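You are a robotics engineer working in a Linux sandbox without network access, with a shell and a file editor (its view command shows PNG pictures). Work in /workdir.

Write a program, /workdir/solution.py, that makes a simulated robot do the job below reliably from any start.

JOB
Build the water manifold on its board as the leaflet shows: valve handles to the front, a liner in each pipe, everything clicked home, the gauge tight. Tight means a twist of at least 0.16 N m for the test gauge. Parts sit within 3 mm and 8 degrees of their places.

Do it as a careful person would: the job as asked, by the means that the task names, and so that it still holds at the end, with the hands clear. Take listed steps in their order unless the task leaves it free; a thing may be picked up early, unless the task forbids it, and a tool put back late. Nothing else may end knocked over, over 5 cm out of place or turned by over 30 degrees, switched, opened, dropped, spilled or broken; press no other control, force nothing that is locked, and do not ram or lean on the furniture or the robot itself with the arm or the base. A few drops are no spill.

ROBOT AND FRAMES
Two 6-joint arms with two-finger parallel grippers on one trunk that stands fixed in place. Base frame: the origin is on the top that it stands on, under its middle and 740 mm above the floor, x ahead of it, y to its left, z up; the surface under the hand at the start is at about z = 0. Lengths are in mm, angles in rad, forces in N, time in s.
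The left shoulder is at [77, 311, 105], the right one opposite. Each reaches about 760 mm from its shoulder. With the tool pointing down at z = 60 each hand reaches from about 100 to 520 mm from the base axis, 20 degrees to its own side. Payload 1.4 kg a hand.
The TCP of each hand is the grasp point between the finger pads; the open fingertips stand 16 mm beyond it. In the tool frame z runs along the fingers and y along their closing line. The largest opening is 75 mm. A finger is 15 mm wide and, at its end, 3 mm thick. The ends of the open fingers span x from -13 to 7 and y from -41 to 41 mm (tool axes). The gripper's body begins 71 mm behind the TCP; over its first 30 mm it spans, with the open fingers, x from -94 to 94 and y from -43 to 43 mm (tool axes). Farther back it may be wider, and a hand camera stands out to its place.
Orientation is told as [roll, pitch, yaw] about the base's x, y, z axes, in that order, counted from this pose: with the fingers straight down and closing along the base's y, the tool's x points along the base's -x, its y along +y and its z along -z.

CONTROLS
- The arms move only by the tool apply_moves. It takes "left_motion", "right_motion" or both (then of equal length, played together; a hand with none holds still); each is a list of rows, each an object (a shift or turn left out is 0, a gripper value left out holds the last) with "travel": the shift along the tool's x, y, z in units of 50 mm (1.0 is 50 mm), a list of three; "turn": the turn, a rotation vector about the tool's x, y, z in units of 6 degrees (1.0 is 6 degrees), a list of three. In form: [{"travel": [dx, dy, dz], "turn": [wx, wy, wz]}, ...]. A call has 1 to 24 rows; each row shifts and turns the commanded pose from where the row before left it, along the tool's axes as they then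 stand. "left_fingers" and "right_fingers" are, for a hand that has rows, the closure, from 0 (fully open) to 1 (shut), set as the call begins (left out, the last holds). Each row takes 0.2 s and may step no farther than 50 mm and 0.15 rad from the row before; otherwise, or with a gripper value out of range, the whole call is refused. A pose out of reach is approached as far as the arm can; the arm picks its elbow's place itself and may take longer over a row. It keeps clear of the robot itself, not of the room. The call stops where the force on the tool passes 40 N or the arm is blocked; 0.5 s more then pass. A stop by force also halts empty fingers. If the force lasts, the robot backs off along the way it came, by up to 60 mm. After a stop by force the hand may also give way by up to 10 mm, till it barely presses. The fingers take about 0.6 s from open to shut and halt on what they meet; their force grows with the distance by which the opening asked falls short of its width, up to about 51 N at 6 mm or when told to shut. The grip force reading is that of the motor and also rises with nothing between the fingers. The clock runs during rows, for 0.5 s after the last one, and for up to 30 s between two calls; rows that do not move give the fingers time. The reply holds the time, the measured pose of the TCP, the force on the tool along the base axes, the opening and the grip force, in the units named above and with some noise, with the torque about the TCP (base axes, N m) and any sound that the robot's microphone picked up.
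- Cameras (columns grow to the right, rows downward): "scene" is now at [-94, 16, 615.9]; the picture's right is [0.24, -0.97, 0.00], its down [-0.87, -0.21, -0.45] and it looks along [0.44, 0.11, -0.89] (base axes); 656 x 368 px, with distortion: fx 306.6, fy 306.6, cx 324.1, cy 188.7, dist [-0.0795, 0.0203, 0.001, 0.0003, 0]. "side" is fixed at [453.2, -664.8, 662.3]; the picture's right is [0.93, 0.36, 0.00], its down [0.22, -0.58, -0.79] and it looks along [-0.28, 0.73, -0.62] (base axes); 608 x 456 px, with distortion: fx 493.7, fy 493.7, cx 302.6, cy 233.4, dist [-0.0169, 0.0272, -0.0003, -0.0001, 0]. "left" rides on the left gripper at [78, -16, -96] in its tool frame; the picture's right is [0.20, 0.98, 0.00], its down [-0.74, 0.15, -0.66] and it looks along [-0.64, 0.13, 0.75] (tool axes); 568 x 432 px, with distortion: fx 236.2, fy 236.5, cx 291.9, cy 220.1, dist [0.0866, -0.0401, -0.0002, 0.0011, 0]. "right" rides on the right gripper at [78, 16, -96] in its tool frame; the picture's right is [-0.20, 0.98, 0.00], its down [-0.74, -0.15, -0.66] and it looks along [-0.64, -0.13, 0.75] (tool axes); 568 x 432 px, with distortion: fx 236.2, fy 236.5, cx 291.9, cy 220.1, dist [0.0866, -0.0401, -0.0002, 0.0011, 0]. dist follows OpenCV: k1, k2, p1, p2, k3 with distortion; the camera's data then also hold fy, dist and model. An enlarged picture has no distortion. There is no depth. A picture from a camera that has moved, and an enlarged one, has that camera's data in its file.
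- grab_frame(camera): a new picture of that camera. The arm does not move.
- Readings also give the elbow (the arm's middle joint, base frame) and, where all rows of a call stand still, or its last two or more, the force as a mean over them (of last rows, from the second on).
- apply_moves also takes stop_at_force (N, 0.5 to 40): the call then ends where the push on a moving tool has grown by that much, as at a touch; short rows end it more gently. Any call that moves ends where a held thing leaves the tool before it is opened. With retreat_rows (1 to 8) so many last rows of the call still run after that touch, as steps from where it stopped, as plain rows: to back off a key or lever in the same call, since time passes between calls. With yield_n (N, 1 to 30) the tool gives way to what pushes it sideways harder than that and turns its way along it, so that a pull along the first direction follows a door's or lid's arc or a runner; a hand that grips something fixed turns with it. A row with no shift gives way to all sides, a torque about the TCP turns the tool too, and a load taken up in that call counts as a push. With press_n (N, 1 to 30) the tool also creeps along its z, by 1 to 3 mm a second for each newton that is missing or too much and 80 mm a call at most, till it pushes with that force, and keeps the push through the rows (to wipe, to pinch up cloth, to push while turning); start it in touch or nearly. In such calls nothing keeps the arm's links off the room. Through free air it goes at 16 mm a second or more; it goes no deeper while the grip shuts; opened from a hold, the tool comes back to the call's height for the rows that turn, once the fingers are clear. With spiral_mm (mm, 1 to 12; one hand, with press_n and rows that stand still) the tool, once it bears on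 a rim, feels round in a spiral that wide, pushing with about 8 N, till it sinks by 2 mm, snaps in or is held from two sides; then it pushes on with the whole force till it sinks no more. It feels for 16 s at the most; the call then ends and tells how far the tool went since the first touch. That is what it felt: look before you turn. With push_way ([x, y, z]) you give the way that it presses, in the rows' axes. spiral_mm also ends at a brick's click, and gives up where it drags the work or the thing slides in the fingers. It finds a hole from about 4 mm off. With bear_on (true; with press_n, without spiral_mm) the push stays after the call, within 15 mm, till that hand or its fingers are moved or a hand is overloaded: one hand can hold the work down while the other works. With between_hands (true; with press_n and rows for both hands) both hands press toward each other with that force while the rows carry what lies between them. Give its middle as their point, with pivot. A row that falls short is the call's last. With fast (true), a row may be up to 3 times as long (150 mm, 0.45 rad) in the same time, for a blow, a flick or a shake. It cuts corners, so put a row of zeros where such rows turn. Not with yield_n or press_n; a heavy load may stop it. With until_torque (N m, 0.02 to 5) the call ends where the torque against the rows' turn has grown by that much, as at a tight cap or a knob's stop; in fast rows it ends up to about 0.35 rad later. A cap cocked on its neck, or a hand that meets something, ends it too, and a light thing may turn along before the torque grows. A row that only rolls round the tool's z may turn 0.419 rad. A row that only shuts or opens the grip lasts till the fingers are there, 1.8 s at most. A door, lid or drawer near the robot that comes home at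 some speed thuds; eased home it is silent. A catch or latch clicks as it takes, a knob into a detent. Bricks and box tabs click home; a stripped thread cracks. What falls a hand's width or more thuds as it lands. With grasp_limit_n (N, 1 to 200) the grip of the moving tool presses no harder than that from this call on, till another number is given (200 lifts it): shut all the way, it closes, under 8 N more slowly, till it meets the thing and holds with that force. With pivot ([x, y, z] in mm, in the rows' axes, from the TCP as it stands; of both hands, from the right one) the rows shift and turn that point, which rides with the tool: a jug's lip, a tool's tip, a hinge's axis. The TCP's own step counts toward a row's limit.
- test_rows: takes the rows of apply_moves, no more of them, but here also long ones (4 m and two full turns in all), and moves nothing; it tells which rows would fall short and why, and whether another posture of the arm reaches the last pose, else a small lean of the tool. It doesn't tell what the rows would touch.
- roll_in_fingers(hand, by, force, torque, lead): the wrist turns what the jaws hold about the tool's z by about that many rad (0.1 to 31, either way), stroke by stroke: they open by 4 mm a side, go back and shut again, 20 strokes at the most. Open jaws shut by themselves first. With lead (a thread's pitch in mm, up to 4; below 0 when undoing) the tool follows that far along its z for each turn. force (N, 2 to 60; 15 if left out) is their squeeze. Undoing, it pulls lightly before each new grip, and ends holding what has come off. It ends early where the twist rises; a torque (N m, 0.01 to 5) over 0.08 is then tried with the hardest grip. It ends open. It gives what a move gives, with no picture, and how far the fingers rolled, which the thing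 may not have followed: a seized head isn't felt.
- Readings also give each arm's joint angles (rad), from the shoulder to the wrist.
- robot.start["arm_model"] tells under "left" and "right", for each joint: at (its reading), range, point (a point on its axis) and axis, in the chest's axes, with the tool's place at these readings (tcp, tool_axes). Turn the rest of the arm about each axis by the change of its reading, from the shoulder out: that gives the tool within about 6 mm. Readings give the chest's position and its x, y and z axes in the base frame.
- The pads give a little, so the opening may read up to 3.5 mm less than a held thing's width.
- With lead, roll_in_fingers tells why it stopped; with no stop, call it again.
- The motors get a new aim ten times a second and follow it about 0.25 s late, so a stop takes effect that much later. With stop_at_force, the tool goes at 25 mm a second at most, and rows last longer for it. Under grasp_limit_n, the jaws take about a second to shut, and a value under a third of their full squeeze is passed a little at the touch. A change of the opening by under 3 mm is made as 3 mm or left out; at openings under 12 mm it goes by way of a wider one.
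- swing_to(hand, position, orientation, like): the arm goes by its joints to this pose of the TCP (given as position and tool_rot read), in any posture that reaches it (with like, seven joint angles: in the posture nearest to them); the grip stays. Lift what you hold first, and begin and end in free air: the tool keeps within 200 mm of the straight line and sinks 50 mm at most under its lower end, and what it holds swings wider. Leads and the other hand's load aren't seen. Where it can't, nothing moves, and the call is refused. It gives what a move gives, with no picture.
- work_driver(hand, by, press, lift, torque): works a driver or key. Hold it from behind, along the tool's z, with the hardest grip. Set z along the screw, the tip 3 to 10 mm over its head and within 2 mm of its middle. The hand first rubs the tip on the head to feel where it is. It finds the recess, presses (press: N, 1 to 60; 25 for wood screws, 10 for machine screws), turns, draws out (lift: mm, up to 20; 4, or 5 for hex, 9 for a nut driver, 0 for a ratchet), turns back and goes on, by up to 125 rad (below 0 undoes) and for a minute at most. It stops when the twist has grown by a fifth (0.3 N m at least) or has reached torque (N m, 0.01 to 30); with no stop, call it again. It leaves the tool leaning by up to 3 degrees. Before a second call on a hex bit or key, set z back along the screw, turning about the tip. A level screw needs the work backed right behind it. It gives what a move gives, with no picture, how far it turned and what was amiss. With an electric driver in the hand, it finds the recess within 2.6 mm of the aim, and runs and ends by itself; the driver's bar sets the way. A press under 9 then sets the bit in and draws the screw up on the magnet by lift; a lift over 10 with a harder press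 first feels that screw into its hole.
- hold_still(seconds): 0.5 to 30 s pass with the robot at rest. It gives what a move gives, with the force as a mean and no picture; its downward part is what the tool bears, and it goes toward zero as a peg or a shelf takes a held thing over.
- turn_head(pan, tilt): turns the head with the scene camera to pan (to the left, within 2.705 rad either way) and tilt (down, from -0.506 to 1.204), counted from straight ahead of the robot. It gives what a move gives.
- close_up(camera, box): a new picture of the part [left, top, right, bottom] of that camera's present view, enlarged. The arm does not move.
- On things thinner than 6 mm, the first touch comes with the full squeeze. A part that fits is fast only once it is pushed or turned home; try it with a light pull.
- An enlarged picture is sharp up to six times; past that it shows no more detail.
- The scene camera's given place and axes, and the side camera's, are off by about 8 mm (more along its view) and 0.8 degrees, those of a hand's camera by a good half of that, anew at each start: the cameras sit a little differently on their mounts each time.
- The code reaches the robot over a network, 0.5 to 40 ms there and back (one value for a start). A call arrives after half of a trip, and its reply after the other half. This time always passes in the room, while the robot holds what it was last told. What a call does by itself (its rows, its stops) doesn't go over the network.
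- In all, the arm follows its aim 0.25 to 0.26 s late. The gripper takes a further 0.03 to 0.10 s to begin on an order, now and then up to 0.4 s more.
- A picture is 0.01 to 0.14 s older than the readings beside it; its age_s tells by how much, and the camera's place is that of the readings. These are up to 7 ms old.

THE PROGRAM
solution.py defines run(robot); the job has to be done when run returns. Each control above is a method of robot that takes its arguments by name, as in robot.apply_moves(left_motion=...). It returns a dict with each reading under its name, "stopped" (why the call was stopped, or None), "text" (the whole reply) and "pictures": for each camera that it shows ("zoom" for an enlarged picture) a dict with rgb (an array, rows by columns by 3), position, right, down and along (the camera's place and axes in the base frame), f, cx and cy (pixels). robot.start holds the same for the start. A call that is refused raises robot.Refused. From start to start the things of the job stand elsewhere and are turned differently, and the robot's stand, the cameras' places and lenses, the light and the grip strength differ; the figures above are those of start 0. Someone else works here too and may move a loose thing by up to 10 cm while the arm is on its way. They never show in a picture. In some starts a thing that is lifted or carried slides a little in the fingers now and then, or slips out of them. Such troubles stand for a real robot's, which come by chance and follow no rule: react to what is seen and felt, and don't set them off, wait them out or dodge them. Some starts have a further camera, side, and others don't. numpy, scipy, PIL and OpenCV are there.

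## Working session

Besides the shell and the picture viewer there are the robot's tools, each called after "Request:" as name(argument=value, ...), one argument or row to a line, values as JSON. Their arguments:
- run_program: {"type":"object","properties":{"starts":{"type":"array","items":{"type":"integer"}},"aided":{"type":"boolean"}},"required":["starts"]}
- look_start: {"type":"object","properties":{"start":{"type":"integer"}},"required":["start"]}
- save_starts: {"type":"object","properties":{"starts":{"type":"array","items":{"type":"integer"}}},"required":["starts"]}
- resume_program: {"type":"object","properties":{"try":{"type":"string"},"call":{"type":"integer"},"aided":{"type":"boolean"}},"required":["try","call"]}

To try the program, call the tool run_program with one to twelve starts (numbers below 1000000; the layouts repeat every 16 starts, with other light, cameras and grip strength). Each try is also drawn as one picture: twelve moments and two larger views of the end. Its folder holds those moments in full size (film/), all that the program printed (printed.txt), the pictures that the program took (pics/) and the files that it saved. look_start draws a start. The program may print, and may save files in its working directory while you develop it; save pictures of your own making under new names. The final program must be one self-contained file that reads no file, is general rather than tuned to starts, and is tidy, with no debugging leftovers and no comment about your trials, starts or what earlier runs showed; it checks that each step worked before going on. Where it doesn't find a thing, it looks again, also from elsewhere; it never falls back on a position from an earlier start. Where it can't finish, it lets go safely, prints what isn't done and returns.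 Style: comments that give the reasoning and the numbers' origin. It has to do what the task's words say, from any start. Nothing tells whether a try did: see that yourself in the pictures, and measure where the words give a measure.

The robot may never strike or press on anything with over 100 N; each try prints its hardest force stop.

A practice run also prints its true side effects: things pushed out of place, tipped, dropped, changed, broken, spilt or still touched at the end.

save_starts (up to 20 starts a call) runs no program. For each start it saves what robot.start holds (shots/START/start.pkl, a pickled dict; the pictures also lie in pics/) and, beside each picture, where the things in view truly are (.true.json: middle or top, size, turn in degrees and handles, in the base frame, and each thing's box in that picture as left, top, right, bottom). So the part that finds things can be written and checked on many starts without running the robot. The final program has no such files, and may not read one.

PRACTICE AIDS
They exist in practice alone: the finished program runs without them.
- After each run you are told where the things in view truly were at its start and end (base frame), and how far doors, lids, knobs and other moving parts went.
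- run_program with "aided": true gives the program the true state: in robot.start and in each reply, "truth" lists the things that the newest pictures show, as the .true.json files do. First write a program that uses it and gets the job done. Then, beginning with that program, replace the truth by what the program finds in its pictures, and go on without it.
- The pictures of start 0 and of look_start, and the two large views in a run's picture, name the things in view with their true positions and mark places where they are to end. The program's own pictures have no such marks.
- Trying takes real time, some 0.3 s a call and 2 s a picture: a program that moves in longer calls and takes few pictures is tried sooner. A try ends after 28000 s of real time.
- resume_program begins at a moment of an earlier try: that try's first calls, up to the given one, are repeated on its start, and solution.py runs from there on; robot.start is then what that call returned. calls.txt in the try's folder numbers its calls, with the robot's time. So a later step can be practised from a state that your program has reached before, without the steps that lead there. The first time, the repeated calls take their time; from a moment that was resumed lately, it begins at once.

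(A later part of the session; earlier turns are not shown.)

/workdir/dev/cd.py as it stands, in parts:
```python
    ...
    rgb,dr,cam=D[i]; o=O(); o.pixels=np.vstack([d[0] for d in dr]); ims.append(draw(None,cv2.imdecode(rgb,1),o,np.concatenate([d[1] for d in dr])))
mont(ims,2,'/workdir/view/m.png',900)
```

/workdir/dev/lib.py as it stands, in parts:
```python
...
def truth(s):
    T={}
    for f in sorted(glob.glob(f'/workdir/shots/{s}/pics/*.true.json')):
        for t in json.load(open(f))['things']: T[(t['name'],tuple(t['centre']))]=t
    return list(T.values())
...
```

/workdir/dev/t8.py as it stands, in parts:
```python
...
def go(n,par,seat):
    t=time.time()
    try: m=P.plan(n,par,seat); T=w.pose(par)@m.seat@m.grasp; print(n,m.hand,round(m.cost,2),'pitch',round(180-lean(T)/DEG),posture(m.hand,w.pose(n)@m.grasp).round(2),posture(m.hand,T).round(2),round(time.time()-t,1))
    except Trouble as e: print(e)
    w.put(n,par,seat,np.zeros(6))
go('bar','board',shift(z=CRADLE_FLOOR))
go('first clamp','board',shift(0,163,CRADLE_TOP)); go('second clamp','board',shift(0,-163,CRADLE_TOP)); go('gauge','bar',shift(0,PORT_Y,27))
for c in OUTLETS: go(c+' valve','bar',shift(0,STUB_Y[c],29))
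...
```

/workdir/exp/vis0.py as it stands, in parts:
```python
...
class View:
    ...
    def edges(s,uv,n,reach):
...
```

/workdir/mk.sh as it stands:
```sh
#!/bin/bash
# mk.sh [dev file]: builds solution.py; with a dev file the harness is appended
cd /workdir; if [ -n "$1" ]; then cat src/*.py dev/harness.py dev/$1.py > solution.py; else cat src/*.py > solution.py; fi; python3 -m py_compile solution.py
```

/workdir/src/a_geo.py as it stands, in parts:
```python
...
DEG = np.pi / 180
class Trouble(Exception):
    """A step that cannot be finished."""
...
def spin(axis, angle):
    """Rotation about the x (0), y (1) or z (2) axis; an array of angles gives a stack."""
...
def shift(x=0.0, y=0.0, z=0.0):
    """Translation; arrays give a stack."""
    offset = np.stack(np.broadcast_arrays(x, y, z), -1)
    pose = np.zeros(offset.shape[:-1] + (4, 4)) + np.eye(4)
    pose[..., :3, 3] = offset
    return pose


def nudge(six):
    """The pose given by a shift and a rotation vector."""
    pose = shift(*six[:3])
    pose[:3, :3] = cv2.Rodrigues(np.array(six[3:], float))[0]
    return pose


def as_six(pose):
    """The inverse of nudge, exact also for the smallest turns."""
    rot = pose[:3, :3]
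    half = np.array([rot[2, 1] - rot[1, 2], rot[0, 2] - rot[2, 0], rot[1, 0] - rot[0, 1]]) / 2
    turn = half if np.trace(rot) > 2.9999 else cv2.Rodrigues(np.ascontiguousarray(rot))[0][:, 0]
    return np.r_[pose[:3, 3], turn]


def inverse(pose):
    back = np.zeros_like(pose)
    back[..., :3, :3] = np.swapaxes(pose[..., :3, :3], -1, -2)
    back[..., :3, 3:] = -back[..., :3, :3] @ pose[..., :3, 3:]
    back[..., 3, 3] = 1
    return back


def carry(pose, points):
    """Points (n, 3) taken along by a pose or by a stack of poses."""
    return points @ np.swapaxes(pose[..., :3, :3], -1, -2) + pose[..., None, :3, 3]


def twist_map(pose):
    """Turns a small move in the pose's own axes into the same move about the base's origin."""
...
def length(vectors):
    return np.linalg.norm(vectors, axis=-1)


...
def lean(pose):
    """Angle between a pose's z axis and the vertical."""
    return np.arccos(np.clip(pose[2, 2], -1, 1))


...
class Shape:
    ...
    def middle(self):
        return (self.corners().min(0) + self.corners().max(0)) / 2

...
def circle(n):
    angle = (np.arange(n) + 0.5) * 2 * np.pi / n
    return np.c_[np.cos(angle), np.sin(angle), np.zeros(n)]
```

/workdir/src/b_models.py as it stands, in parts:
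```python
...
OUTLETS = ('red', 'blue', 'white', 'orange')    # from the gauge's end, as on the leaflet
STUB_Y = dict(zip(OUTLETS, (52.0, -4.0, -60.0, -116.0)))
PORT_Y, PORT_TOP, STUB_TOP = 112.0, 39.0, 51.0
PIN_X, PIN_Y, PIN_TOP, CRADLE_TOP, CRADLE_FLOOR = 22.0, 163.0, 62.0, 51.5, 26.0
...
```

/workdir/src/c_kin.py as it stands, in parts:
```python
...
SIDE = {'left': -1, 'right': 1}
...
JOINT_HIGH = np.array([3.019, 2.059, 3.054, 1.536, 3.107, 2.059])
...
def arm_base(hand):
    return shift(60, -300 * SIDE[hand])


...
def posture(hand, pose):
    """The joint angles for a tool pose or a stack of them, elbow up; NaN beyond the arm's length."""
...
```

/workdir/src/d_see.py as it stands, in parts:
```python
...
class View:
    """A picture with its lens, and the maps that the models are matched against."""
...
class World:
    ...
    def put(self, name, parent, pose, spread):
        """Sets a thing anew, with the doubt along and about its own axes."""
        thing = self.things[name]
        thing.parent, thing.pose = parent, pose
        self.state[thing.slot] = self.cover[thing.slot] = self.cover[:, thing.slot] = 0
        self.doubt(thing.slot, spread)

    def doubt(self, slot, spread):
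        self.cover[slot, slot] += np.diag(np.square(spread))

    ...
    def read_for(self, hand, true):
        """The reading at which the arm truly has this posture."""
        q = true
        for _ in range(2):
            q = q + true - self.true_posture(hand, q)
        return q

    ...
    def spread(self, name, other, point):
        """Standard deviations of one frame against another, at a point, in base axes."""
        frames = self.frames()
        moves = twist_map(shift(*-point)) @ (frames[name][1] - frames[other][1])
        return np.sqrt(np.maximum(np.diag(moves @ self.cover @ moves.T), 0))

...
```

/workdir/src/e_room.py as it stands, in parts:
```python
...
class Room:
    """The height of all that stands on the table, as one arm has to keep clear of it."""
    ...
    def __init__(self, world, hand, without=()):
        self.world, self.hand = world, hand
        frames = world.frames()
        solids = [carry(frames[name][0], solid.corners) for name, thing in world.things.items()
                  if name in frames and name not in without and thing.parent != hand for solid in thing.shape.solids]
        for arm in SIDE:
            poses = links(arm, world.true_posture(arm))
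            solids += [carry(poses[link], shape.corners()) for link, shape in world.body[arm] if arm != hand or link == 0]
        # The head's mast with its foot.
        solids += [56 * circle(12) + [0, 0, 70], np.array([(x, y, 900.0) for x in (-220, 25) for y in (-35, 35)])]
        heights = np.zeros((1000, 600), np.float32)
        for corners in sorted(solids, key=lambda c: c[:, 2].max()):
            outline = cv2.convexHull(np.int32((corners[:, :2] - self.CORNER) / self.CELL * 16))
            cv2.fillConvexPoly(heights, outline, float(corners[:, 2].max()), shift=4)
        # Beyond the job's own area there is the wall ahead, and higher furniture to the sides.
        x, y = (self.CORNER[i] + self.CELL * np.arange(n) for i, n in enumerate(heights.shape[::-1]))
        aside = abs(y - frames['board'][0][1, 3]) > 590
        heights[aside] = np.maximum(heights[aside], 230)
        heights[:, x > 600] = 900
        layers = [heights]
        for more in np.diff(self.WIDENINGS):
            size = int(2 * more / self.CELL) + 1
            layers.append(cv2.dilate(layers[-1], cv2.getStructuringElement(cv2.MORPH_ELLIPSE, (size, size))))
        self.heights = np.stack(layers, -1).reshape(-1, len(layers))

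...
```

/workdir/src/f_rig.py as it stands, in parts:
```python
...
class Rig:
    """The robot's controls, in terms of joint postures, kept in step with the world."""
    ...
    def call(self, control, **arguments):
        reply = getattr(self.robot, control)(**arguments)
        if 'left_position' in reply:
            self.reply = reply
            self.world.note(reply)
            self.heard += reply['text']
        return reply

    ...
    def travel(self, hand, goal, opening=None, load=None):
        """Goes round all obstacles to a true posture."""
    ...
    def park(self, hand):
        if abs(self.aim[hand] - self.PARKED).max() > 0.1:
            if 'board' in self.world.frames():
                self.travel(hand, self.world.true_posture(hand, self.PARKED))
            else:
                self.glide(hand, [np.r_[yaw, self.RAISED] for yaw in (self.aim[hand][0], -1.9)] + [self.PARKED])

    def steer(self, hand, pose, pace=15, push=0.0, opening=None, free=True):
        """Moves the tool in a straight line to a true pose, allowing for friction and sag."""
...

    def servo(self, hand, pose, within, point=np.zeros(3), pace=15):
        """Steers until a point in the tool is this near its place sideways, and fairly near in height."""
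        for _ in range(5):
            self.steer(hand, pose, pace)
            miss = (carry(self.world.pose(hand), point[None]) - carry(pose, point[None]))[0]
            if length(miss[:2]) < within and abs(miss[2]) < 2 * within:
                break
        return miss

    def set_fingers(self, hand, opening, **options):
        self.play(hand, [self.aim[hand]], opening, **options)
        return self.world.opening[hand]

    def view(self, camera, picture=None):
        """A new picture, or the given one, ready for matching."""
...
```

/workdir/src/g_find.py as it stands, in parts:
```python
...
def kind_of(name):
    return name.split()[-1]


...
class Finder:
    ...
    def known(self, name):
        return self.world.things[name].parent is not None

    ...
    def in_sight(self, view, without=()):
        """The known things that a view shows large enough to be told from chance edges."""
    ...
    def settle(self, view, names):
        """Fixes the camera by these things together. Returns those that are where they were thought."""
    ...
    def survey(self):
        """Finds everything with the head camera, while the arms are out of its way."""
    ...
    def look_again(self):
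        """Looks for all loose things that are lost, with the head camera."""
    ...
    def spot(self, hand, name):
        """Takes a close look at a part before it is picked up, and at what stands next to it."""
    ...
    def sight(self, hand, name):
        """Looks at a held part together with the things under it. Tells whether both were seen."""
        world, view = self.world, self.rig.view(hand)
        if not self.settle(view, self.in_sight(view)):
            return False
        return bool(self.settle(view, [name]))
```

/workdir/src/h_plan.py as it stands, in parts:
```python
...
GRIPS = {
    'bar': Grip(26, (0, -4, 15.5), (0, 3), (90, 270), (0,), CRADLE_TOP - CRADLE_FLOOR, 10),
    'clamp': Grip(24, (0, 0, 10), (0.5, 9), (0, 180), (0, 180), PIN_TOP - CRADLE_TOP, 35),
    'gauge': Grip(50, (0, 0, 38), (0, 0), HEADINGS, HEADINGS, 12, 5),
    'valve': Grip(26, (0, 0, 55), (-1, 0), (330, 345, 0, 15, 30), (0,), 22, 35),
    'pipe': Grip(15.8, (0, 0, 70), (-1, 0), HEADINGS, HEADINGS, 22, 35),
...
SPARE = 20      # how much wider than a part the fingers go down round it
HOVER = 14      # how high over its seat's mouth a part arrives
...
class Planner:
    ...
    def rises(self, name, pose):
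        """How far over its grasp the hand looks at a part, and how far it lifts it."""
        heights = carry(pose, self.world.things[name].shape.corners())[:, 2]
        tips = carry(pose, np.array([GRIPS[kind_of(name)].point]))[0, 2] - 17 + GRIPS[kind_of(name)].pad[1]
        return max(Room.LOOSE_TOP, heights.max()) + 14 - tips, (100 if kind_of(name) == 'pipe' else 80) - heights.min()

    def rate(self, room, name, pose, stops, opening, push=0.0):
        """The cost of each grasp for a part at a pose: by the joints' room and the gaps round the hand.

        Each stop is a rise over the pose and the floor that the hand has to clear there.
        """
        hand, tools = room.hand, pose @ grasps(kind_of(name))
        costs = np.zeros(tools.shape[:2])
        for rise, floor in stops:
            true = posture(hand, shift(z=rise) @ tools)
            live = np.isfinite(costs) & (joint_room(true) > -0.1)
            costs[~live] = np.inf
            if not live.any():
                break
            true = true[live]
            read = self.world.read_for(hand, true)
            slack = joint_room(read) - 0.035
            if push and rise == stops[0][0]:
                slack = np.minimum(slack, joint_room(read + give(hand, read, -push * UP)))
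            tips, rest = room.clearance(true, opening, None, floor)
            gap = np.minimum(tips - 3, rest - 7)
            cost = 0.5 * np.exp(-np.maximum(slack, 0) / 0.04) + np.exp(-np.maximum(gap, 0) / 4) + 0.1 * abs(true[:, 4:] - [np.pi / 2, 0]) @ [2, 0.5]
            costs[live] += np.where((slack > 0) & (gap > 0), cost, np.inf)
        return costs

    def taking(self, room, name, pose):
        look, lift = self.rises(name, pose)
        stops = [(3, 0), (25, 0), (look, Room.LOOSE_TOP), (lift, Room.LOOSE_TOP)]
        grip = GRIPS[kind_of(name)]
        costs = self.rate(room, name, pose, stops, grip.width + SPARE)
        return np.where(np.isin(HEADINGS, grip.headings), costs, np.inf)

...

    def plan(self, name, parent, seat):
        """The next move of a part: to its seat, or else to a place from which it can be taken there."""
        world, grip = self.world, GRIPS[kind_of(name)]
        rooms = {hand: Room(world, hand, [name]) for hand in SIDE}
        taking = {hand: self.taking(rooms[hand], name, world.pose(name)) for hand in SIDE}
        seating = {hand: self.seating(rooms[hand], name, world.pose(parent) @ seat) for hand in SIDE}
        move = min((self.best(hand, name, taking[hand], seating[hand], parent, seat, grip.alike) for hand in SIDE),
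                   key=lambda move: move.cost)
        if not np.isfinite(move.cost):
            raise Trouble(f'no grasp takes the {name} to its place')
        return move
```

```bash
cd /workdir; python3 - <<'EOF'
p='src/h_plan.py'; s=open(p).read()
s=s.replace('''    def rate(self, room''','''    def raised(self, hand, tools, rise):
        """Tool poses so much higher, leaning outward where the wrist would else be at its stop."""
        poses = shift(z=rise) @ tools
        wrist = self.world.read_for(hand, np.nan_to_num(posture(hand, poses), nan=1.0))[..., 3]
        out = poses[..., :2, 3] - arm_base(hand)[:2, 3]
        yaw = np.arctan2(out[..., 1], out[..., 0])
        turn = spin(2, yaw) @ spin(1, -np.clip(wrist + 0.16 - JOINT_HIGH[3], 0, 0.25)) @ spin(2, -yaw)
        poses[..., :3, :3] = (turn @ poses)[..., :3, :3]
        return poses

    def rate(self, room''')
s=s.replace("true = posture(hand, shift(z=rise) @ tools)","true = posture(hand, self.raised(hand, tools, rise) if floor else shift(z=rise) @ tools)")
s=s.replace("Room(world, hand, [name]) for","Room(world, hand, [name, *SIDE]) for")
s=s.replace("def plan(self, name, parent, seat):","def plan(self, name, parent, seat, at_work):")
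s=s.replace("taking = {hand: self.taking(rooms[hand], name, world.pose(name)) for hand in SIDE}","# Changing arms takes time, so the one that is at work is preferred.\n        taking = {hand: self.taking(rooms[hand], name, world.pose(name)) + 0.8 * (hand != at_work) for hand in SIDE}")
open(p,'w').write(s)
p='src/e_room.py'; s=open(p).read()
s=s.replace("for link, shape in world.body[arm] if arm != hand or link == 0]","for link, shape in world.body[arm]\n                       if link == 0 or arm not in (hand, *without)]")
open(p,'w').write(s)
p='src/f_rig.py'; s=open(p).read()
a=s.index("    def servo("); b=s.index("    def set_fingers")
s=s[:a]+'''    def servo(self, hand, pose, within, points=np.zeros((1, 3)), pace=15):
        """Steers until these points of the tool are so near their places sideways, and nearly so in height."""
        for _ in range(5):
            self.steer(hand, pose, pace)
            miss = carry(self.world.pose(hand), points) - carry(pose, points)
            if length(miss[:, :2]).max() < within and abs(miss[:, 2]).max() < 1 + within:
                break
        return miss

'''+s[b:]
open(p,'w').write(s)
p='dev/t8.py'; s=open(p).read(); s=s.replace("P.plan(n,par,seat)","P.plan(n,par,seat,None)"); open(p,'w').write(s)
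EOF
cat > src/i_job.py <<'EOF'


# ---------------------------------------------------------------------------------------------
# The job
# ---------------------------------------------------------------------------------------------

BAR_WEIGHT = 6.0


def steps():
    """The leaflet's steps: each part, the thing it sits on, and its pose there."""
    yield 'bar', 'board', shift(z=CRADLE_FLOOR)
    yield 'first clamp', 'board', shift(0, PIN_Y, CRADLE_TOP)
    yield 'second clamp', 'board', shift(0, -PIN_Y, CRADLE_TOP)
    yield 'gauge', 'bar', shift(0, PORT_Y, PORT_TOP - GRIPS['gauge'].depth)
    for colour in OUTLETS:
        yield colour + ' valve', 'bar', shift(0, STUB_Y[colour], STUB_TOP - GRIPS['valve'].depth)
    for kind, under, top in (('pipe', 'valve', 66), ('liner', 'pipe', 84), ('cap', 'pipe', 85.5)):
        for colour in OUTLETS:
            yield f'{colour} {kind}', f'{colour} {under}', shift(z=top - GRIPS[kind].depth)


class Job:
    def __init__(self, robot):
        self.rig = Rig(robot)
        self.world = self.rig.world
        self.finder, self.planner = Finder(self.rig), Planner(self.world)
        self.hand = None    # the one at work; the other is parked

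    def use(self, hand):
        if self.hand not in (hand, None):
            self.rig.park(self.hand)
        self.hand = hand

    def approach(self, name, parent, seat):
        """Brings a hand over a part, and returns the move once the part is seen right under it."""
        world, rig = self.world, self.rig
        seen = False
        for _ in range(8):
            if not self.finder.known(name):
                self.finder.look_again()
                self.hand, seen = None, False
            if not self.finder.known(name):
                raise Trouble(f'the {name} is not to be found')
            move = self.planner.plan(name, parent, seat, self.hand)
            pose = world.pose(name)
            above = self.planner.raised(move.hand, pose @ move.grasp, self.planner.rises(name, pose)[0])
            off = as_six(inverse(world.pose(move.hand)) @ above)
            if seen and move.hand == self.hand and length(off[:3]) < 30 and length(off[3:]) < 0.6:
                return move, above
            self.use(move.hand)
            rig.travel(move.hand, posture(move.hand, above), GRIPS[kind_of(name)].width + SPARE)
            seen = self.finder.spot(move.hand, name)
        raise Trouble(f'the {name} cannot be made out')

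    def pick(self, name, parent, seat):
        world, rig, grip = self.world, self.rig, GRIPS[kind_of(name)]
        move, above = self.approach(name, parent, seat)
        hand, pose = move.hand, world.pose(name)
        tool = pose @ move.grasp
        rig.steer(hand, above, 25)
        rig.steer(hand, shift(z=15) @ tool, 20)
        rig.servo(hand, tool, 1.8, pace=10)
        width = rig.set_fingers(hand, 0)
        if not grip.width - 4 < width < grip.width + 2:
            raise Trouble(f'the fingers did not close on the {name}')
        # The flat fingers square the part up and centre it; only its place in their plane stays.
        off = as_six(inverse(world.pose(hand)) @ tool) * [1, 0, 1, 0, 1, 0]
        self.hold(name, hand, nudge(off) @ inverse(move.grasp))
        rig.weight[hand] = BAR_WEIGHT * (name == 'bar')
        rig.steer(hand, shift(z=25) @ tool, 12)
        rig.servo(hand, self.planner.raised(hand, tool, self.planner.rises(name, pose)[1]), 6, pace=25)
        return move

    def hold(self, name, hand, pose):
        """Hangs a part on a hand. It may sit differently in the plane of the fingers, hardly across it."""
        world = self.world
        world.put(name, hand, pose, np.zeros(6))
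        moves = twist_map(inverse(pose)) * [1.5, 0.3, 1.5, 0.01, 0.04, 0.01]
        slot = world.things[name].slot
        world.cover[slot, slot] += moves @ moves.T
        world.doubt(slot, (0, 0, 0, 0, 0, 0.1 * (kind_of(name) == 'valve')))

    def held(self, name):
        """A held part's pose in the tool."""
        return inverse(self.world.pose(self.hand)) @ self.world.pose(name)

    def over(self, name, move, rise):
        """The tool's pose that has the held part so high over its seat."""
        return self.world.pose(move.parent) @ move.seat @ shift(z=rise) @ inverse(self.held(name))

    def offset(self, name, move):
        """Where the held part is thought to be, against its seat."""
        return as_six(inverse(self.world.pose(move.parent) @ move.seat) @ self.world.pose(name))

    def foot(self, name):
        corners = self.world.things[name].shape.corners()
        return carry(self.held(name), corners[corners[:, 2] < 0.1])

    def line_up(self, name, move):
        """Carries the held part to just over its seat's mouth."""
        world, rig, hand, grip = self.world, self.rig, self.hand, GRIPS[kind_of(name)]
        load = world.things[name].shape, self.held(name)
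        rig.travel(hand, posture(hand, self.over(name, move, grip.depth + HOVER)), load=load)
        if not self.finder.sight(hand, name):
            raise Trouble(f'the {name} or its seat cannot be made out')
        rig.servo(hand, self.over(name, move, grip.depth + 5), 1.2, self.foot(name))
        if not self.finder.sight(hand, name):
            raise Trouble(f'the {name} or its seat cannot be made out')

    def let_go(self, name, move):
        world, rig, hand, grip = self.world, self.rig, self.hand, GRIPS[kind_of(name)]
        rig.weight[hand] = 0.0
        rig.steer(hand, world.pose(hand), free=False)
        rig.set_fingers(hand, grip.width + 12)
        world.put(name, move.parent, move.seat, (0.3, 0.3, 0.5, 0.008, 0.008, 0.1 * (kind_of(name) == 'valve')))
        top = carry(world.pose(name), world.things[name].shape.corners())[:, 2].max()
        tool = world.pose(hand)
        rig.steer(hand, shift(z=15) @ tool, 15)
        rig.steer(hand, self.planner.raised(hand, tool, max(top, Room.LOOSE_TOP) + 28 - tool[2, 3]), 25)
EOF
cat > dev/harness.py <<'EOF'


# ==== DEV HARNESS ====
import pickle, time, traceback, os
np.set_printoptions(precision=2, suppress=True, linewidth=170)
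_OUT = open('out.txt', 'w'); _T0 = time.time(); _TAP = None; _JOB = None; RESUME = None; VERB = 1
def pr(*a): print('%3d %4.0f' % (_TAP.n, _TAP.t), *a, file=_OUT, flush=True)
_USUAL = ('t:', 'left_', 'right_', 'chest', 'head pan')
class Tap:
    def __init__(s, robot):
        global _TAP; _TAP = s
        s.r, s.start, s.Refused = robot, robot.start, robot.Refused; s.n = 0; s.t = 0; s.truth = {}; s.keep('start', {}, robot.start)
    def keep(s, name, k, r):
        r = dict(r); s.t = r.get('t', s.t)
        for t in r.get('truth') or []: s.truth.setdefault(t['name'], {})[s.n] = s.truth.get(t['name'], {}).get(s.n, []) + [t]
        if r.get('pictures'):
            r['pictures'] = {c: dict(p, rgb=cv2.imencode('.png', p['rgb'])[1]) for c, p in r['pictures'].items() if c != 'side'}
        with open('log.pkl', 'ab') as f: pickle.dump((name, k, r), f)
    def __getattr__(s, name):
        if name.startswith('__'): raise AttributeError(name)
        def f(**k):
            r = getattr(s.r, name)(**k); s.n += 1; s.keep(name, k, r)
            odd = [l for l in r['text'].split('\n') if l and not l.startswith(_USUAL)]
            if odd and name not in ('grab_frame', 'close_up'): pr('>>', name, ' | '.join(odd)[:500])
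            return r
        return f
_TRUE = {'bar': 'brass manifold bar', 'clamp': 'saddle clamp', 'gauge': 'test gauge', 'liner': 'pipe liner'}
def true_of(name):
    k = kind_of(name); c = name.split()[0]
    key = _TRUE.get(k) or {'valve': c + ' ball valve', 'pipe': c + ' pipe length'}.get(k)
    if key not in _TAP.truth or not _JOB.finder.known(name): return ''
    n = max(_TAP.truth[key]); mid = carry(_JOB.world.pose(name), _JOB.world.things[name].shape.middle()[None])[0]
    t = min(_TAP.truth[key][n], key=lambda t: length(mid - t['centre']))
    return 'true@%d %s yaw %s tilt %s z %s est %s' % (n, t['centre'], t['yaw'], t['tilt'], t['foot_top_z'], mid.round(1))
def dump_state(job):
    w, r = job.world, job.rig
    return dict(state=w.state.copy(), cover=w.cover.copy(), things={n: (t.parent, t.pose) for n, t in w.things.items()}, slots={n: t.slot for n, t in w.things.items()}, q=dict(w.q), opening=dict(w.opening), head=w.head,
                aim=dict(r.aim), sag={h: v.copy() for h, v in r.sag.items()}, weight=dict(r.weight), table=r.table_colour, hand=job.hand, n=_TAP.n)
def load_state(job, S):
    w, r = job.world, job.rig
    w.state, w.cover, w.q, w.opening, w.head = S['state'].copy(), S['cover'].copy(), dict(S['q']), dict(S['opening']), S['head']
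    for n, (p, T) in S['things'].items(): w.things[n].parent, w.things[n].pose = p, T
    r.aim, r.sag, r.weight, r.table_colour, job.hand = dict(S['aim']), dict(S['sag']), dict(S['weight']), S['table'], S['hand']
def checkpoint(tag, **more):
    pickle.dump(dict(dump_state(_JOB), **more), open('state_%03d.pkl' % _TAP.n, 'wb')); pr('== checkpoint', tag)
def start_job(robot):
    global _JOB
    tap = Tap(robot)
    if RESUME: tap.start = dict(robot.start, pictures={})
    _JOB = Job(tap); S = None
    if RESUME: S = pickle.load(open(RESUME, 'rb')); load_state(_JOB, S); tap.n = S['n']
    return _JOB, S
_vinit = View.__init__
def _vi(s, camera, picture, table):
    _vinit(s, camera, picture, table); s.raw = picture['rgb']; s.n = _TAP.n; s.over = None
    if _JOB and camera in SIDE or _JOB and _JOB.hand:
        with open('views.pkl', 'ab') as f: pickle.dump(dump_state(_JOB), f)
View.__init__ = _vi
_fit = World.fit
def _f(s, view, names):
    m = _fit(s, view, names); m.view = view
    if view.camera != 'scene' or VERB > 1:
        pr('   fit', view.camera, 'strain %.1f' % m.strain, '; '.join('%s %d/%d/%d' % (n, 100 * m.shown[n], 100 * m.edges[n], 100 * m.colour[n]) for n in names))
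    return m
World.fit = _f
_acc = World.accept
def _a(s, m):
    _acc(s, m); v = m.view; sc = 1.6
    if v.over is None: v.over = cv2.resize(np.ascontiguousarray(v.raw[:, :, ::-1]), None, fx=sc, fy=sc, interpolation=cv2.INTER_CUBIC)
    for p, h in zip(m.samples.pixels, m.hit): cv2.circle(v.over, tuple(int(a) for a in ((p + .5) * sc - .5) * 16), 13, (0, 255, 0) if h else (255, 0, 255), -1, cv2.LINE_AA, 4)
    cv2.imwrite('fit_%03d.jpg' % v.n, v.over)
World.accept = _a
_steer = Rig.steer
def _s(s, hand, pose, *a, **k):
    r = _steer(s, hand, pose, *a, **k); T = s.world.pose(hand)
    if VERB: pr('   steer', hand[0], pose[:3, 3].round(0), 'miss', (T[:3, 3] - pose[:3, 3]).round(1), (as_six(T @ inverse(pose))[3:] * 1e3).round(0), 'sag', (s.sag[hand] * 1e3).round(0), 'F', s.reply[hand + '_force'], a[1:] or '', k or '')
    return r
Rig.steer = _s
_plan = Planner.plan
def _p(s, name, *a):
    m = _plan(s, name, *a); pr('plan', name, m.hand, '%.2f' % m.cost, 'pitch', round(180 - lean(m.grasp) / DEG), m.parent, true_of(name)); return m
Planner.plan = _p
EOF
cat > dev/x2.py <<'EOF'
def off(job,name,move):
    o=job.offset(name,move); return (o*[1,1,1,1e3,1e3,1e3]).round(1), job.world.spread(name,move.parent,job.world.pose(name)[:3,3])[:3].round(2)
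def run(robot):
    job,S=start_job(robot); w,rig=job.world,job.rig
    try:
        job.finder.survey()
        for n in w.things:
            if w.things[n].slot: pr(n, true_of(n) or job.finder.known(n) and w.pose(n)[:3,3])
        checkpoint('survey')
        name,parent,seat=next(steps())
        move=job.pick(name,parent,seat); h=move.hand; pr('width',w.opening[h],rig.reply[h+'_gripper_force'])
        r=rig.call('hold_still',seconds=1); pr({k:v for k,v in r.items() if k.startswith(h)})
        job.line_up(name,move); pr(off(job,name,move),true_of(name)); checkpoint('bar hover',move=tuple(move))
        rig.servo(h,job.over(name,move,GRIPS['bar'].depth+4),.8,job.foot(name)); pr(off(job,name,move))
        for z in (18,8,0,-6):
            rig.steer(h,job.over(name,move,z),6,free=False); pr(z,off(job,name,move))
        job.finder.sight(h,name); pr(off(job,name,move),true_of(name))
        job.let_go(name,move); v=rig.view(h); job.finder.settle(v,job.finder.in_sight(v)); pr(off(job,name,move),true_of(name)); checkpoint('bar done')
    except Exception: pr(traceback.format_exc())
EOF
export OMP_NUM_THREADS=1; python3 dev/t8.py 2 | tail -20 | cut -c1-50;  ./mk.sh x2
```

```text
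bar left 1.68 pitch 0 [ 0.28  0.21  2.02  0.9   1.
first clamp left 2.67 pitch 10 [-1.06  0.01  2.3  
second clamp left 1.67 pitch 0 [-0.59  0.56  1.53 
gauge left 1.47 pitch 0 [-0.89  0.7   1.19  1.25  
red valve left 1.05 pitch 0 [-0.82  0.49  1.5   1.
blue valve left 1.86 pitch 5 [-1.12 -0.07  2.17  1
white valve left 1.37 pitch 0 [-0.6  -0.27  2.34  
orange valve left 1.54 pitch 0 [-0.94 -0.47  2.46 
red pipe left 2.71 pitch 30 [ 0.91  0.63  1.23  0.
blue pipe right 3.98 pitch 40 [ 0.37 -0.26  2.36  
white pipe left 1.64 pitch 20 [ 0.89  0.64  1.18  
orange pipe right 1.93 pitch 25 [ 0.46  0.01  2.03
red liner left 2.41 pitch 20 [ 1.02  0.46  1.6   0
blue liner left 2.32 pitch 20 [1.07 0.61 1.38 0.81
white liner left 2.33 pitch 20 [1.11 0.78 1.1  0.9
orange liner right 2.76 pitch 25 [ 0.45 -0.28  2.4
red cap left 3.62 pitch 35 [ 1.25  0.9   1.01  0.6
blue cap left 2.24 pitch 15 [1.39 0.29 1.9  0.7  1
white cap left 2.51 pitch 25 [ 1.24  0.82  1.1   0
orange cap left 1.96 pitch 15 [0.85 0.43 1.7  0.76
```

Request:
run_program(
  starts=[0],
  aided=true,
)

```text
start 0: the program ran to its end; ended at 78 s after 44 calls; force stops 0; side effects: none; picture: runs/009_start0/film.png
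truly, at the start (base frame, mm): brass manifold bar middle [364.0, 159.0, 26.0], turned -93.0 degrees; pipe liner middle [285.0, -127.0, 18.0], turned -90.0 degrees; pipe liner middle [285.0, -169.0, 18.0], turned -90.0 degrees; pipe liner middle [285.0, -211.0, 18.0], turned -90.0 degrees; pipe liner middle [285.0, -253.0, 18.0], turned -90.0 degrees; saddle clamp middle [401.0, 497.0, 9.0], turned -92.0 degrees; saddle clamp middle [385.0, 432.0, 9.0], turned -81.0 degrees; test gauge middle [390.0, 565.0, 31.0], turned -90.0 degrees; red ball valve middle [264.0, 380.0, 33.0], turned -116.0 degrees; blue ball valve middle [109.0, 454.0, 33.0], turned -70.0 degrees; white ball valve middle [277.0, 471.0, 33.0], turned -81.0 degrees; orange ball valve middle [161.0, 371.0, 33.0], turned -114.0 degrees; red pipe length middle [360.0, -169.0, 48.0], turned -90.0 degrees; blue pipe length middle [360.0, -253.0, 48.0], turned -90.0 degrees; white pipe length middle [360.0, -127.0, 48.0], turned -90.0 degrees; orange pipe length middle [360.0, -211.0, 48.0], turned -90.0 degrees
truly, at the end (base frame, mm): brass manifold bar middle [256.0, 145.0, 70.0], turned -89.0 degrees; pipe liner middle [285.0, -127.0, 18.0], turned -90.0 degrees; pipe liner middle [285.0, -169.0, 18.0], turned -90.0 degrees; pipe liner middle [285.0, -211.0, 18.0], turned -90.0 degrees; pipe liner middle [285.0, -253.0, 18.0], turned -90.0 degrees; saddle clamp middle [401.0, 497.0, 9.0], turned -92.0 degrees; saddle clamp middle [385.0, 432.0, 9.0], turned -81.0 degrees; test gauge middle [390.0, 565.0, 31.0], turned -90.0 degrees; red ball valve middle [264.0, 380.0, 33.0], turned -116.0 degrees; blue ball valve middle [109.0, 454.0, 33.0], turned -70.0 degrees; white ball valve middle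 [277.0, 471.0, 33.0], turned -81.0 degrees; orange ball valve middle [161.0, 371.0, 33.0], turned -114.0 degrees; red pipe length middle [360.0, -169.0, 48.0], turned -90.0 degrees; blue pipe length middle [360.0, -253.0, 48.0], turned -90.0 degrees; white pipe length middle [360.0, -127.0, 48.0], turned -90.0 degrees; orange pipe length middle [360.0, -211.0, 48.0], turned -90.0 degrees
```

```bash
cd /workdir; tail -n +3 runs/009_start0/out.txt | cut -c1-260 | grep -v "liner true\|pipe true"; cat > dev/show.py <<'EOF'
import sys,glob,cv2,numpy as np
d=glob.glob('/workdir/runs/'+sys.argv[1]+'*')[0] if not sys.argv[1].startswith('/') else sys.argv[1]
ims=[]
for a in sys.argv[3:]:
    crop=None
    if ':' in a: a,crop=a.split(':'); crop=[float(c) for c in crop.split(',')]
    f=(glob.glob(f'{d}/fit_{int(a):03d}.jpg') if a.isdigit() else glob.glob(f'{d}/{a}')) or glob.glob(f'{d}/pics/{int(a)+1:03d}_*.png')
    m=cv2.imread(f[0]); H,W=m.shape[:2]
    if crop: m=m[int(crop[1]*H):int(crop[3]*H),int(crop[0]*W):int(crop[2]*W)]
    cols=int(sys.argv[2]); w=min(900,1800//cols); m=cv2.resize(m,(w,int(w*m.shape[0]/m.shape[1])),interpolation=cv2.INTER_AREA if m.shape[1]>w else cv2.INTER_CUBIC); cv2.putText(m,a,(5,20),0,.6,(0,255,255),2); ims.append(m)
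rows=[]
for i in range(0,len(ims),cols):
    r=ims[i:i+cols]; H=max(m.shape[0] for m in r); rows.append(np.hstack([np.pad(m,((0,H-m.shape[0]),(0,0),(0,0))) for m in r]+[np.zeros((H,w,3),np.uint8)]*(cols-len(r))))
cv2.imwrite('/workdir/view/m.png',np.vstack(rows))
EOF
ls runs/009_start0
```

```text
  2    8 >> apply_moves left joints allow a turn about the tool's z of: [1.92, -1.92]
  2    8    fit right strain 2.2 right finger -1 96/96/50; right finger 1 96/83/50
  3   13 >> apply_moves right joints allow a turn about the tool's z of: [2.094, -2.094]
  4   16 >> apply_moves right joints allow a turn about the tool's z of: [1.92, -1.92]
 13   18 board [259.05 145.42   0.02]
 13   18 leaflet [431.52 162.71   0.02]
 13   18 bar true@13 [364.0, 159.0, 26.0] yaw -93.0 tilt 0 z [0.0, 51.0] est [366.4 159.1  25.5]
 13   18 pipe rack [ 361.36 -186.98   -0.  ]
 13   18 liner rack [ 286.76 -186.67    0.  ]
 13   18 gauge true@13 [390.0, 565.0, 31.0] yaw -90.0 tilt 0 z [8.0, 53.0] est [392.5 561.9  30. ]
 13   18 holder [392.54 562.2    0.  ]
 13   18 first clamp true@13 [401.0, 497.0, 9.0] yaw -92.0 tilt 0 z [0.0, 18.0] est [403.7 494.8   9. ]
 13   18 second clamp true@13 [385.0, 432.0, 9.0] yaw -81.0 tilt 0 z [0.0, 18.0] est [387.7 430.4   9. ]
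 13   18 red valve true@13 [264.0, 380.0, 33.0] yaw -116.0 tilt 0 z [0.0, 66.0] est [265.6 375.5  33. ]
 13   18 red cap [296.94 400.17   0.  ]
 13   18 blue valve true@13 [109.0, 454.0, 33.0] yaw -70.0 tilt 0 z [0.0, 66.0] est [120.8 458.8  33. ]
 13   18 blue cap [  85.51 -138.81   -0.  ]
 13   18 white valve true@13 [277.0, 471.0, 33.0] yaw -81.0 tilt 0 z [0.0, 66.0] est [279.6 467.7  33. ]
 13   18 white cap [ 228.69 -209.74   -0.  ]
 13   18 orange valve true@13 [161.0, 371.0, 33.0] yaw -114.0 tilt 0 z [0.0, 66.0] est [162.8 367.7  33. ]
 13   18 orange cap [137.78 -52.13  -0.  ]
 13   18 == checkpoint survey
 13   18 plan bar left 1.62 pitch 0 board true@13 [364.0, 159.0, 26.0] yaw -93.0 tilt 0 z [0.0, 51.0] est [366.4 159.1  25.5]
 14   45 >> apply_moves left joints allow a turn about the tool's z of: [1.222, -2.793]
 15   49 >> apply_moves left joints allow a turn about the tool's z of: [0.873, -3.316]
 16   49    fit left strain 4.3 board 41/55/96; bar 76/52/57; pipe rack 45/61/63; liner rack 0/0/50; red pipe 0/0/50; blue pipe 0/0/50; white pipe 8/40/36; orange pipe 0/0/50
 16   49    fit left strain 2.5 bar 76/52/59
 16   49 plan bar left 0.83 pitch 0 board true@16 [364.0, 159.0, 26.0] yaw -93.0 tilt 0 z [0.0, 51.0] est [368.3 158.9  25.4]
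 17   50 >> apply_moves left joints allow a turn about the tool's z of: [0.873, -3.316]
 17   50    steer l [368. 155.  97.] miss [-1.6 -1.5 -2.6] [0. 7. 1.] sag [-3. -3. -3.  1.  2. -4.] F [6.1, -2.8, 1.4]  
 18   52 >> apply_moves left joints allow a turn about the tool's z of: [0.873, -3.316]
 18   52    steer l [368. 155.  33.] miss [2.3 0.3 1.9] [-2. -4.  1.] sag [ 0. -4.  3. -2.  2. -2.] F [0.7, -1.0, 0.0]  
 19   53 >> apply_moves left joints allow a turn about the tool's z of: [0.873, -3.316]
 19   53    steer l [368. 155.  18.] miss [-0.9 -1.1 -0.1] [-2. -2.  2.] sag [-2. -2.  1.  1.  2. -6.] F [0.8, 0.2, 0.1]  
 20   55 >> apply_moves left joints allow a turn about the tool's z of: [0.873, -3.316]
 21   56 >> apply_moves left joints allow a turn about the tool's z of: [0.873, -3.316]
 21   56    steer l [368. 155.  43.] miss [ 2.9  0.8 -0.1] [-3. -5. -2.] sag [ 2. -3.  3.  4.  2. -1.] F [0.7, 0.1, -7.8]  
 22   57 >> apply_moves left joints allow a turn about the tool's z of: [0.873, -3.316]
 22   57    steer l [368. 155.  99.] miss [ 0.1 -1.4 -0.7] [-1. -5. -3.] sag [-1. -2. -1.  9.  1. -2.] F [-0.8, 1.0, -8.4]  
 22   57 width 25.8 51.1
 23   59 {'left_position': [364.0, 143.0, 101.9], 'left_tool_rot': [0.049, -0.038, -1.656], 'left_force': [0.1, 0.0, -6.7], 'left_mean force': [0.41, 0.3, -7.15], 'left_wrist_torque': [-0.09, -0.1, -0.03], 'left_gripper_width': 25.8, 'left_gripper_force': 50.7
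 24   61 >> apply_moves left joints allow a turn about the tool's z of: [1.222, -2.967]
 25   61    fit left strain 2.7 board 29/65/97; pipe rack 32/21/12; liner rack 0/0/50; red pipe 0/0/50; blue pipe 0/0/50; white pipe 0/0/50; orange pipe 0/0/25
 25   61    fit left strain 2.4 board 29/62/97
 25   61    fit left strain 1.6 bar 33/70/92
 26   62 >> apply_moves left joints allow a turn about the tool's z of: [1.222, -2.967]
 26   62    steer l [259. 142.  75.] miss [6.  0.5 6.2] [ -7. -28.   2.] sag [ 5.  1.  3.  9. -4.  2.] F [1.3, 0.8, -2.5]  
 27   63 >> apply_moves left joints allow a turn about the tool's z of: [1.222, -2.967]
 27   63    steer l [259. 142.  75.] miss [-2.  -1.6 -2. ] [-1. 10. -2.] sag [ 2. -3.  2. 10.  2.  1.] F [1.2, -1.1, -4.3]  
 28   64 >> apply_moves left joints allow a turn about the tool's z of: [1.222, -2.967]
 28   64    steer l [259. 142.  75.] miss [ 0.2  0.8 -0.3] [2. 3. 0.] sag [ 4. -4.  2.  9.  2.  3.] F [-0.8, 0.5, -7.5]  
 29   64    fit left strain 1.8 board 31/71/91; pipe rack 0/0/50; liner rack 1/60/50; red pipe 0/0/50; blue pipe 0/0/50; white pipe 0/0/50; orange pipe 0/0/50
 29   64    fit left strain 2.0 bar 34/63/86
 29   64 (array([-0.4, -0.8, 28.7, -2.8,  9. , -3.7]), array([0.16, 0.17, 0.19])) true@29 [255.0, 145.0, 84.0] yaw -90.0 tilt 1 z [58.0, 110.0] est [258.8 144.5  80.4]
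 29   64 == checkpoint bar hover
 30   65 >> apply_moves left joints allow a turn about the tool's z of: [1.222, -2.967]
 30   65    steer l [259. 142.  74.] miss [-0.7 -1.6  1. ] [-5. -1. -1.] sag [ 1. -2.  3.  9.  4.  0.] F [1.7, -1.9, -5.1]  
 31   66 >> apply_moves left joints allow a turn about the tool's z of: [1.222, -2.967]
 31   66    steer l [259. 142.  74.] miss [-0.2  0.6 -1. ] [-3.  1. -3.] sag [ 3. -1. -2. 13.  5.  4.] F [1.4, -2.1, -4.8]  
 32   67 >> apply_moves left joints allow a turn about the tool's z of: [1.222, -2.967]
 32   67    steer l [259. 142.  74.] miss [-0.9 -0.5  0.1] [-1.  1.  3.] sag [ 2. -1. -2. 12.  5. -0.] F [-0.6, 2.9, -9.2]  
 33   67 >> apply_moves left joints allow a turn about the tool's z of: [1.222, -2.967]
 33   67    steer l [259. 142.  74.] miss [ 0.5 -0.5  0.7] [-1.  1. -4.] sag [ 2. -2. -1. 11.  6.  3.] F [0.3, 0.0, -5.1]  
 34   68 >> apply_moves left joints allow a turn about the tool's z of: [1.222, -2.967]
 34   68    steer l [259. 142.  74.] miss [ 0.3 -0.5  0.8] [-1.  1.  3.] sag [ 2. -2.  1. 10.  6.  1.] F [2.0, -2.6, -5.0]  
 34   68 (array([ 0.3, -0.5, 30.3, -0.9,  0.7,  3.4]), array([1.46, 1.51, 1.11]))
 35   70 >> apply_moves left joints allow a turn about the tool's z of: [1.222, -2.967]
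 35   70    steer l [259. 142.  63.] miss [ 0.9 -2.   3.5] [-10.  -9.   2.] sag [ 2. -2.  1. 10.  6.  1.] F [1.8, -0.5, -1.6]  {'free': False}
 35   70 18 (array([  1.1,  -2.2,  21.5, -10.2,  -8.9,   2. ]), array([1.95, 2.03, 1.47]))
 36   71 >> apply_moves left joints allow a turn about the tool's z of: [1.222, -2.967]
 36   71    steer l [259. 142.  53.] miss [ 1.2 -2.1  6.9] [-17. -14.   5.] sag [ 2. -2.  1. 10.  6.  1.] F [-0.9, 1.3, -2.4]  {'free': False}
 36   71 8 (array([  1.4,  -2.4,  14.8, -17.4, -14.3,   4.5]), array([2.23, 2.32, 1.67]))
 37   72 >> apply_moves left joints allow a turn about the tool's z of: [1.222, -2.967]
 37   72    steer l [259. 142.  45.] miss [ 1.2 -2.5 14.2] [-20. -14.   3.] sag [ 2. -2.  1. 10.  6.  1.] F [-1.3, -0.2, 6.2]  {'free': False}
 37   72 0 (array([  1.4,  -2.9,  14.1, -19.5, -14.3,   2.6]), array([2.26, 2.35, 1.69]))
 38   74 >> apply_moves left joints allow a turn about the tool's z of: [1.222, -2.967]
 38   74    steer l [259. 142.  39.] miss [ 1.2 -2.5 19.8] [-17. -16.   3.] sag [ 2. -2.  1. 10.  6.  1.] F [-0.8, -0.3, 9.9]  {'free': False}
 38   74 -6 (array([  1.5,  -2.9,  13.7, -17.4, -16.4,   2.5]), array([2.28, 2.37, 1.7 ]))
 39   74    fit left strain 1.2 board 29/67/97; pipe rack 0/0/50; liner rack 0/0/50; red pipe 0/0/50; blue pipe 0/0/50; white pipe 0/0/50; orange pipe 0/0/50
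 39   74    fit left strain 0.5 bar 34/33/81
 39   74 (array([  2. ,  -1.3,  14.8, -13.9, -16.8,   6.5]), array([0.13, 0.18, 0.17])) true@39 [257.0, 145.0, 70.0] yaw -89.0 tilt 5 z [30.0, 109.0] est [260.6 144.2  66.4]
 40   75 >> apply_moves left joints allow a turn about the tool's z of: [1.222, -2.967]
 40   75    steer l [261. 141.  60.] miss [-1.   0.2  1. ] [ 2.  3. -0.] sag [ 2. -2.  1. 10.  6.  1.] F [-2.9, 4.5, -3.7]  {'free': False}
 41   76 >> apply_moves left joints allow a turn about the tool's z of: [1.222, -2.967]
 42   77 >> apply_moves left joints allow a turn about the tool's z of: [1.222, -2.967]
 42   77    steer l [261. 141.  76.] miss [-2.   1.   0.9] [ 9. 10. -1.] sag [ 2. -6.  5. -1.  6.  1.] F [0.3, 0.7, -1.5]  
 43   78 >> apply_moves left joints allow a turn about the tool's z of: [1.222, -2.967]
 43   78    steer l [261. 141. 106.] miss [-1.  -0.2  0.1] [ 2.  3. -1.] sag [ 1. -7.  6. -4.  7.  1.] F [-1.7, 3.2, -3.8]  
 44   78    fit left strain 2.1 board 40/70/89; bar 73/27/38; pipe rack 23/79/83; liner rack 37/60/30; red pipe 0/0/50; blue pipe 0/0/50; white pipe 0/0/50; orange pipe 0/0/50
 44   78    fit left strain 1.1 board 41/70/89; pipe rack 23/81/83
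 44   78 (array([0., 0., 0., 0., 0., 0.]), array([0.3, 0.3, 0.5])) true@44 [256.0, 145.0, 70.0] yaw -89.0 tilt 5 z [30.0, 109.0] est [258.9 145.   51.7]
 44   78 == checkpoint bar done
calls.txt
film
film.png
fit_000.jpg
fit_002.jpg
fit_005.jpg
fit_007.jpg
fit_008.jpg
fit_009.jpg
fit_010.jpg
fit_011.jpg
fit_012.jpg
fit_013.jpg
fit_016.jpg
fit_025.jpg
fit_029.jpg
fit_039.jpg
fit_044.jpg
log.pkl
out.txt
pics
printed.txt
solution.py
state_013.pkl
state_029.pkl
state_044.pkl
views.pkl
```

```bash
cd /workdir; python3 dev/show.py 009 2 16 29 39 44
```

```text
(no output)
```

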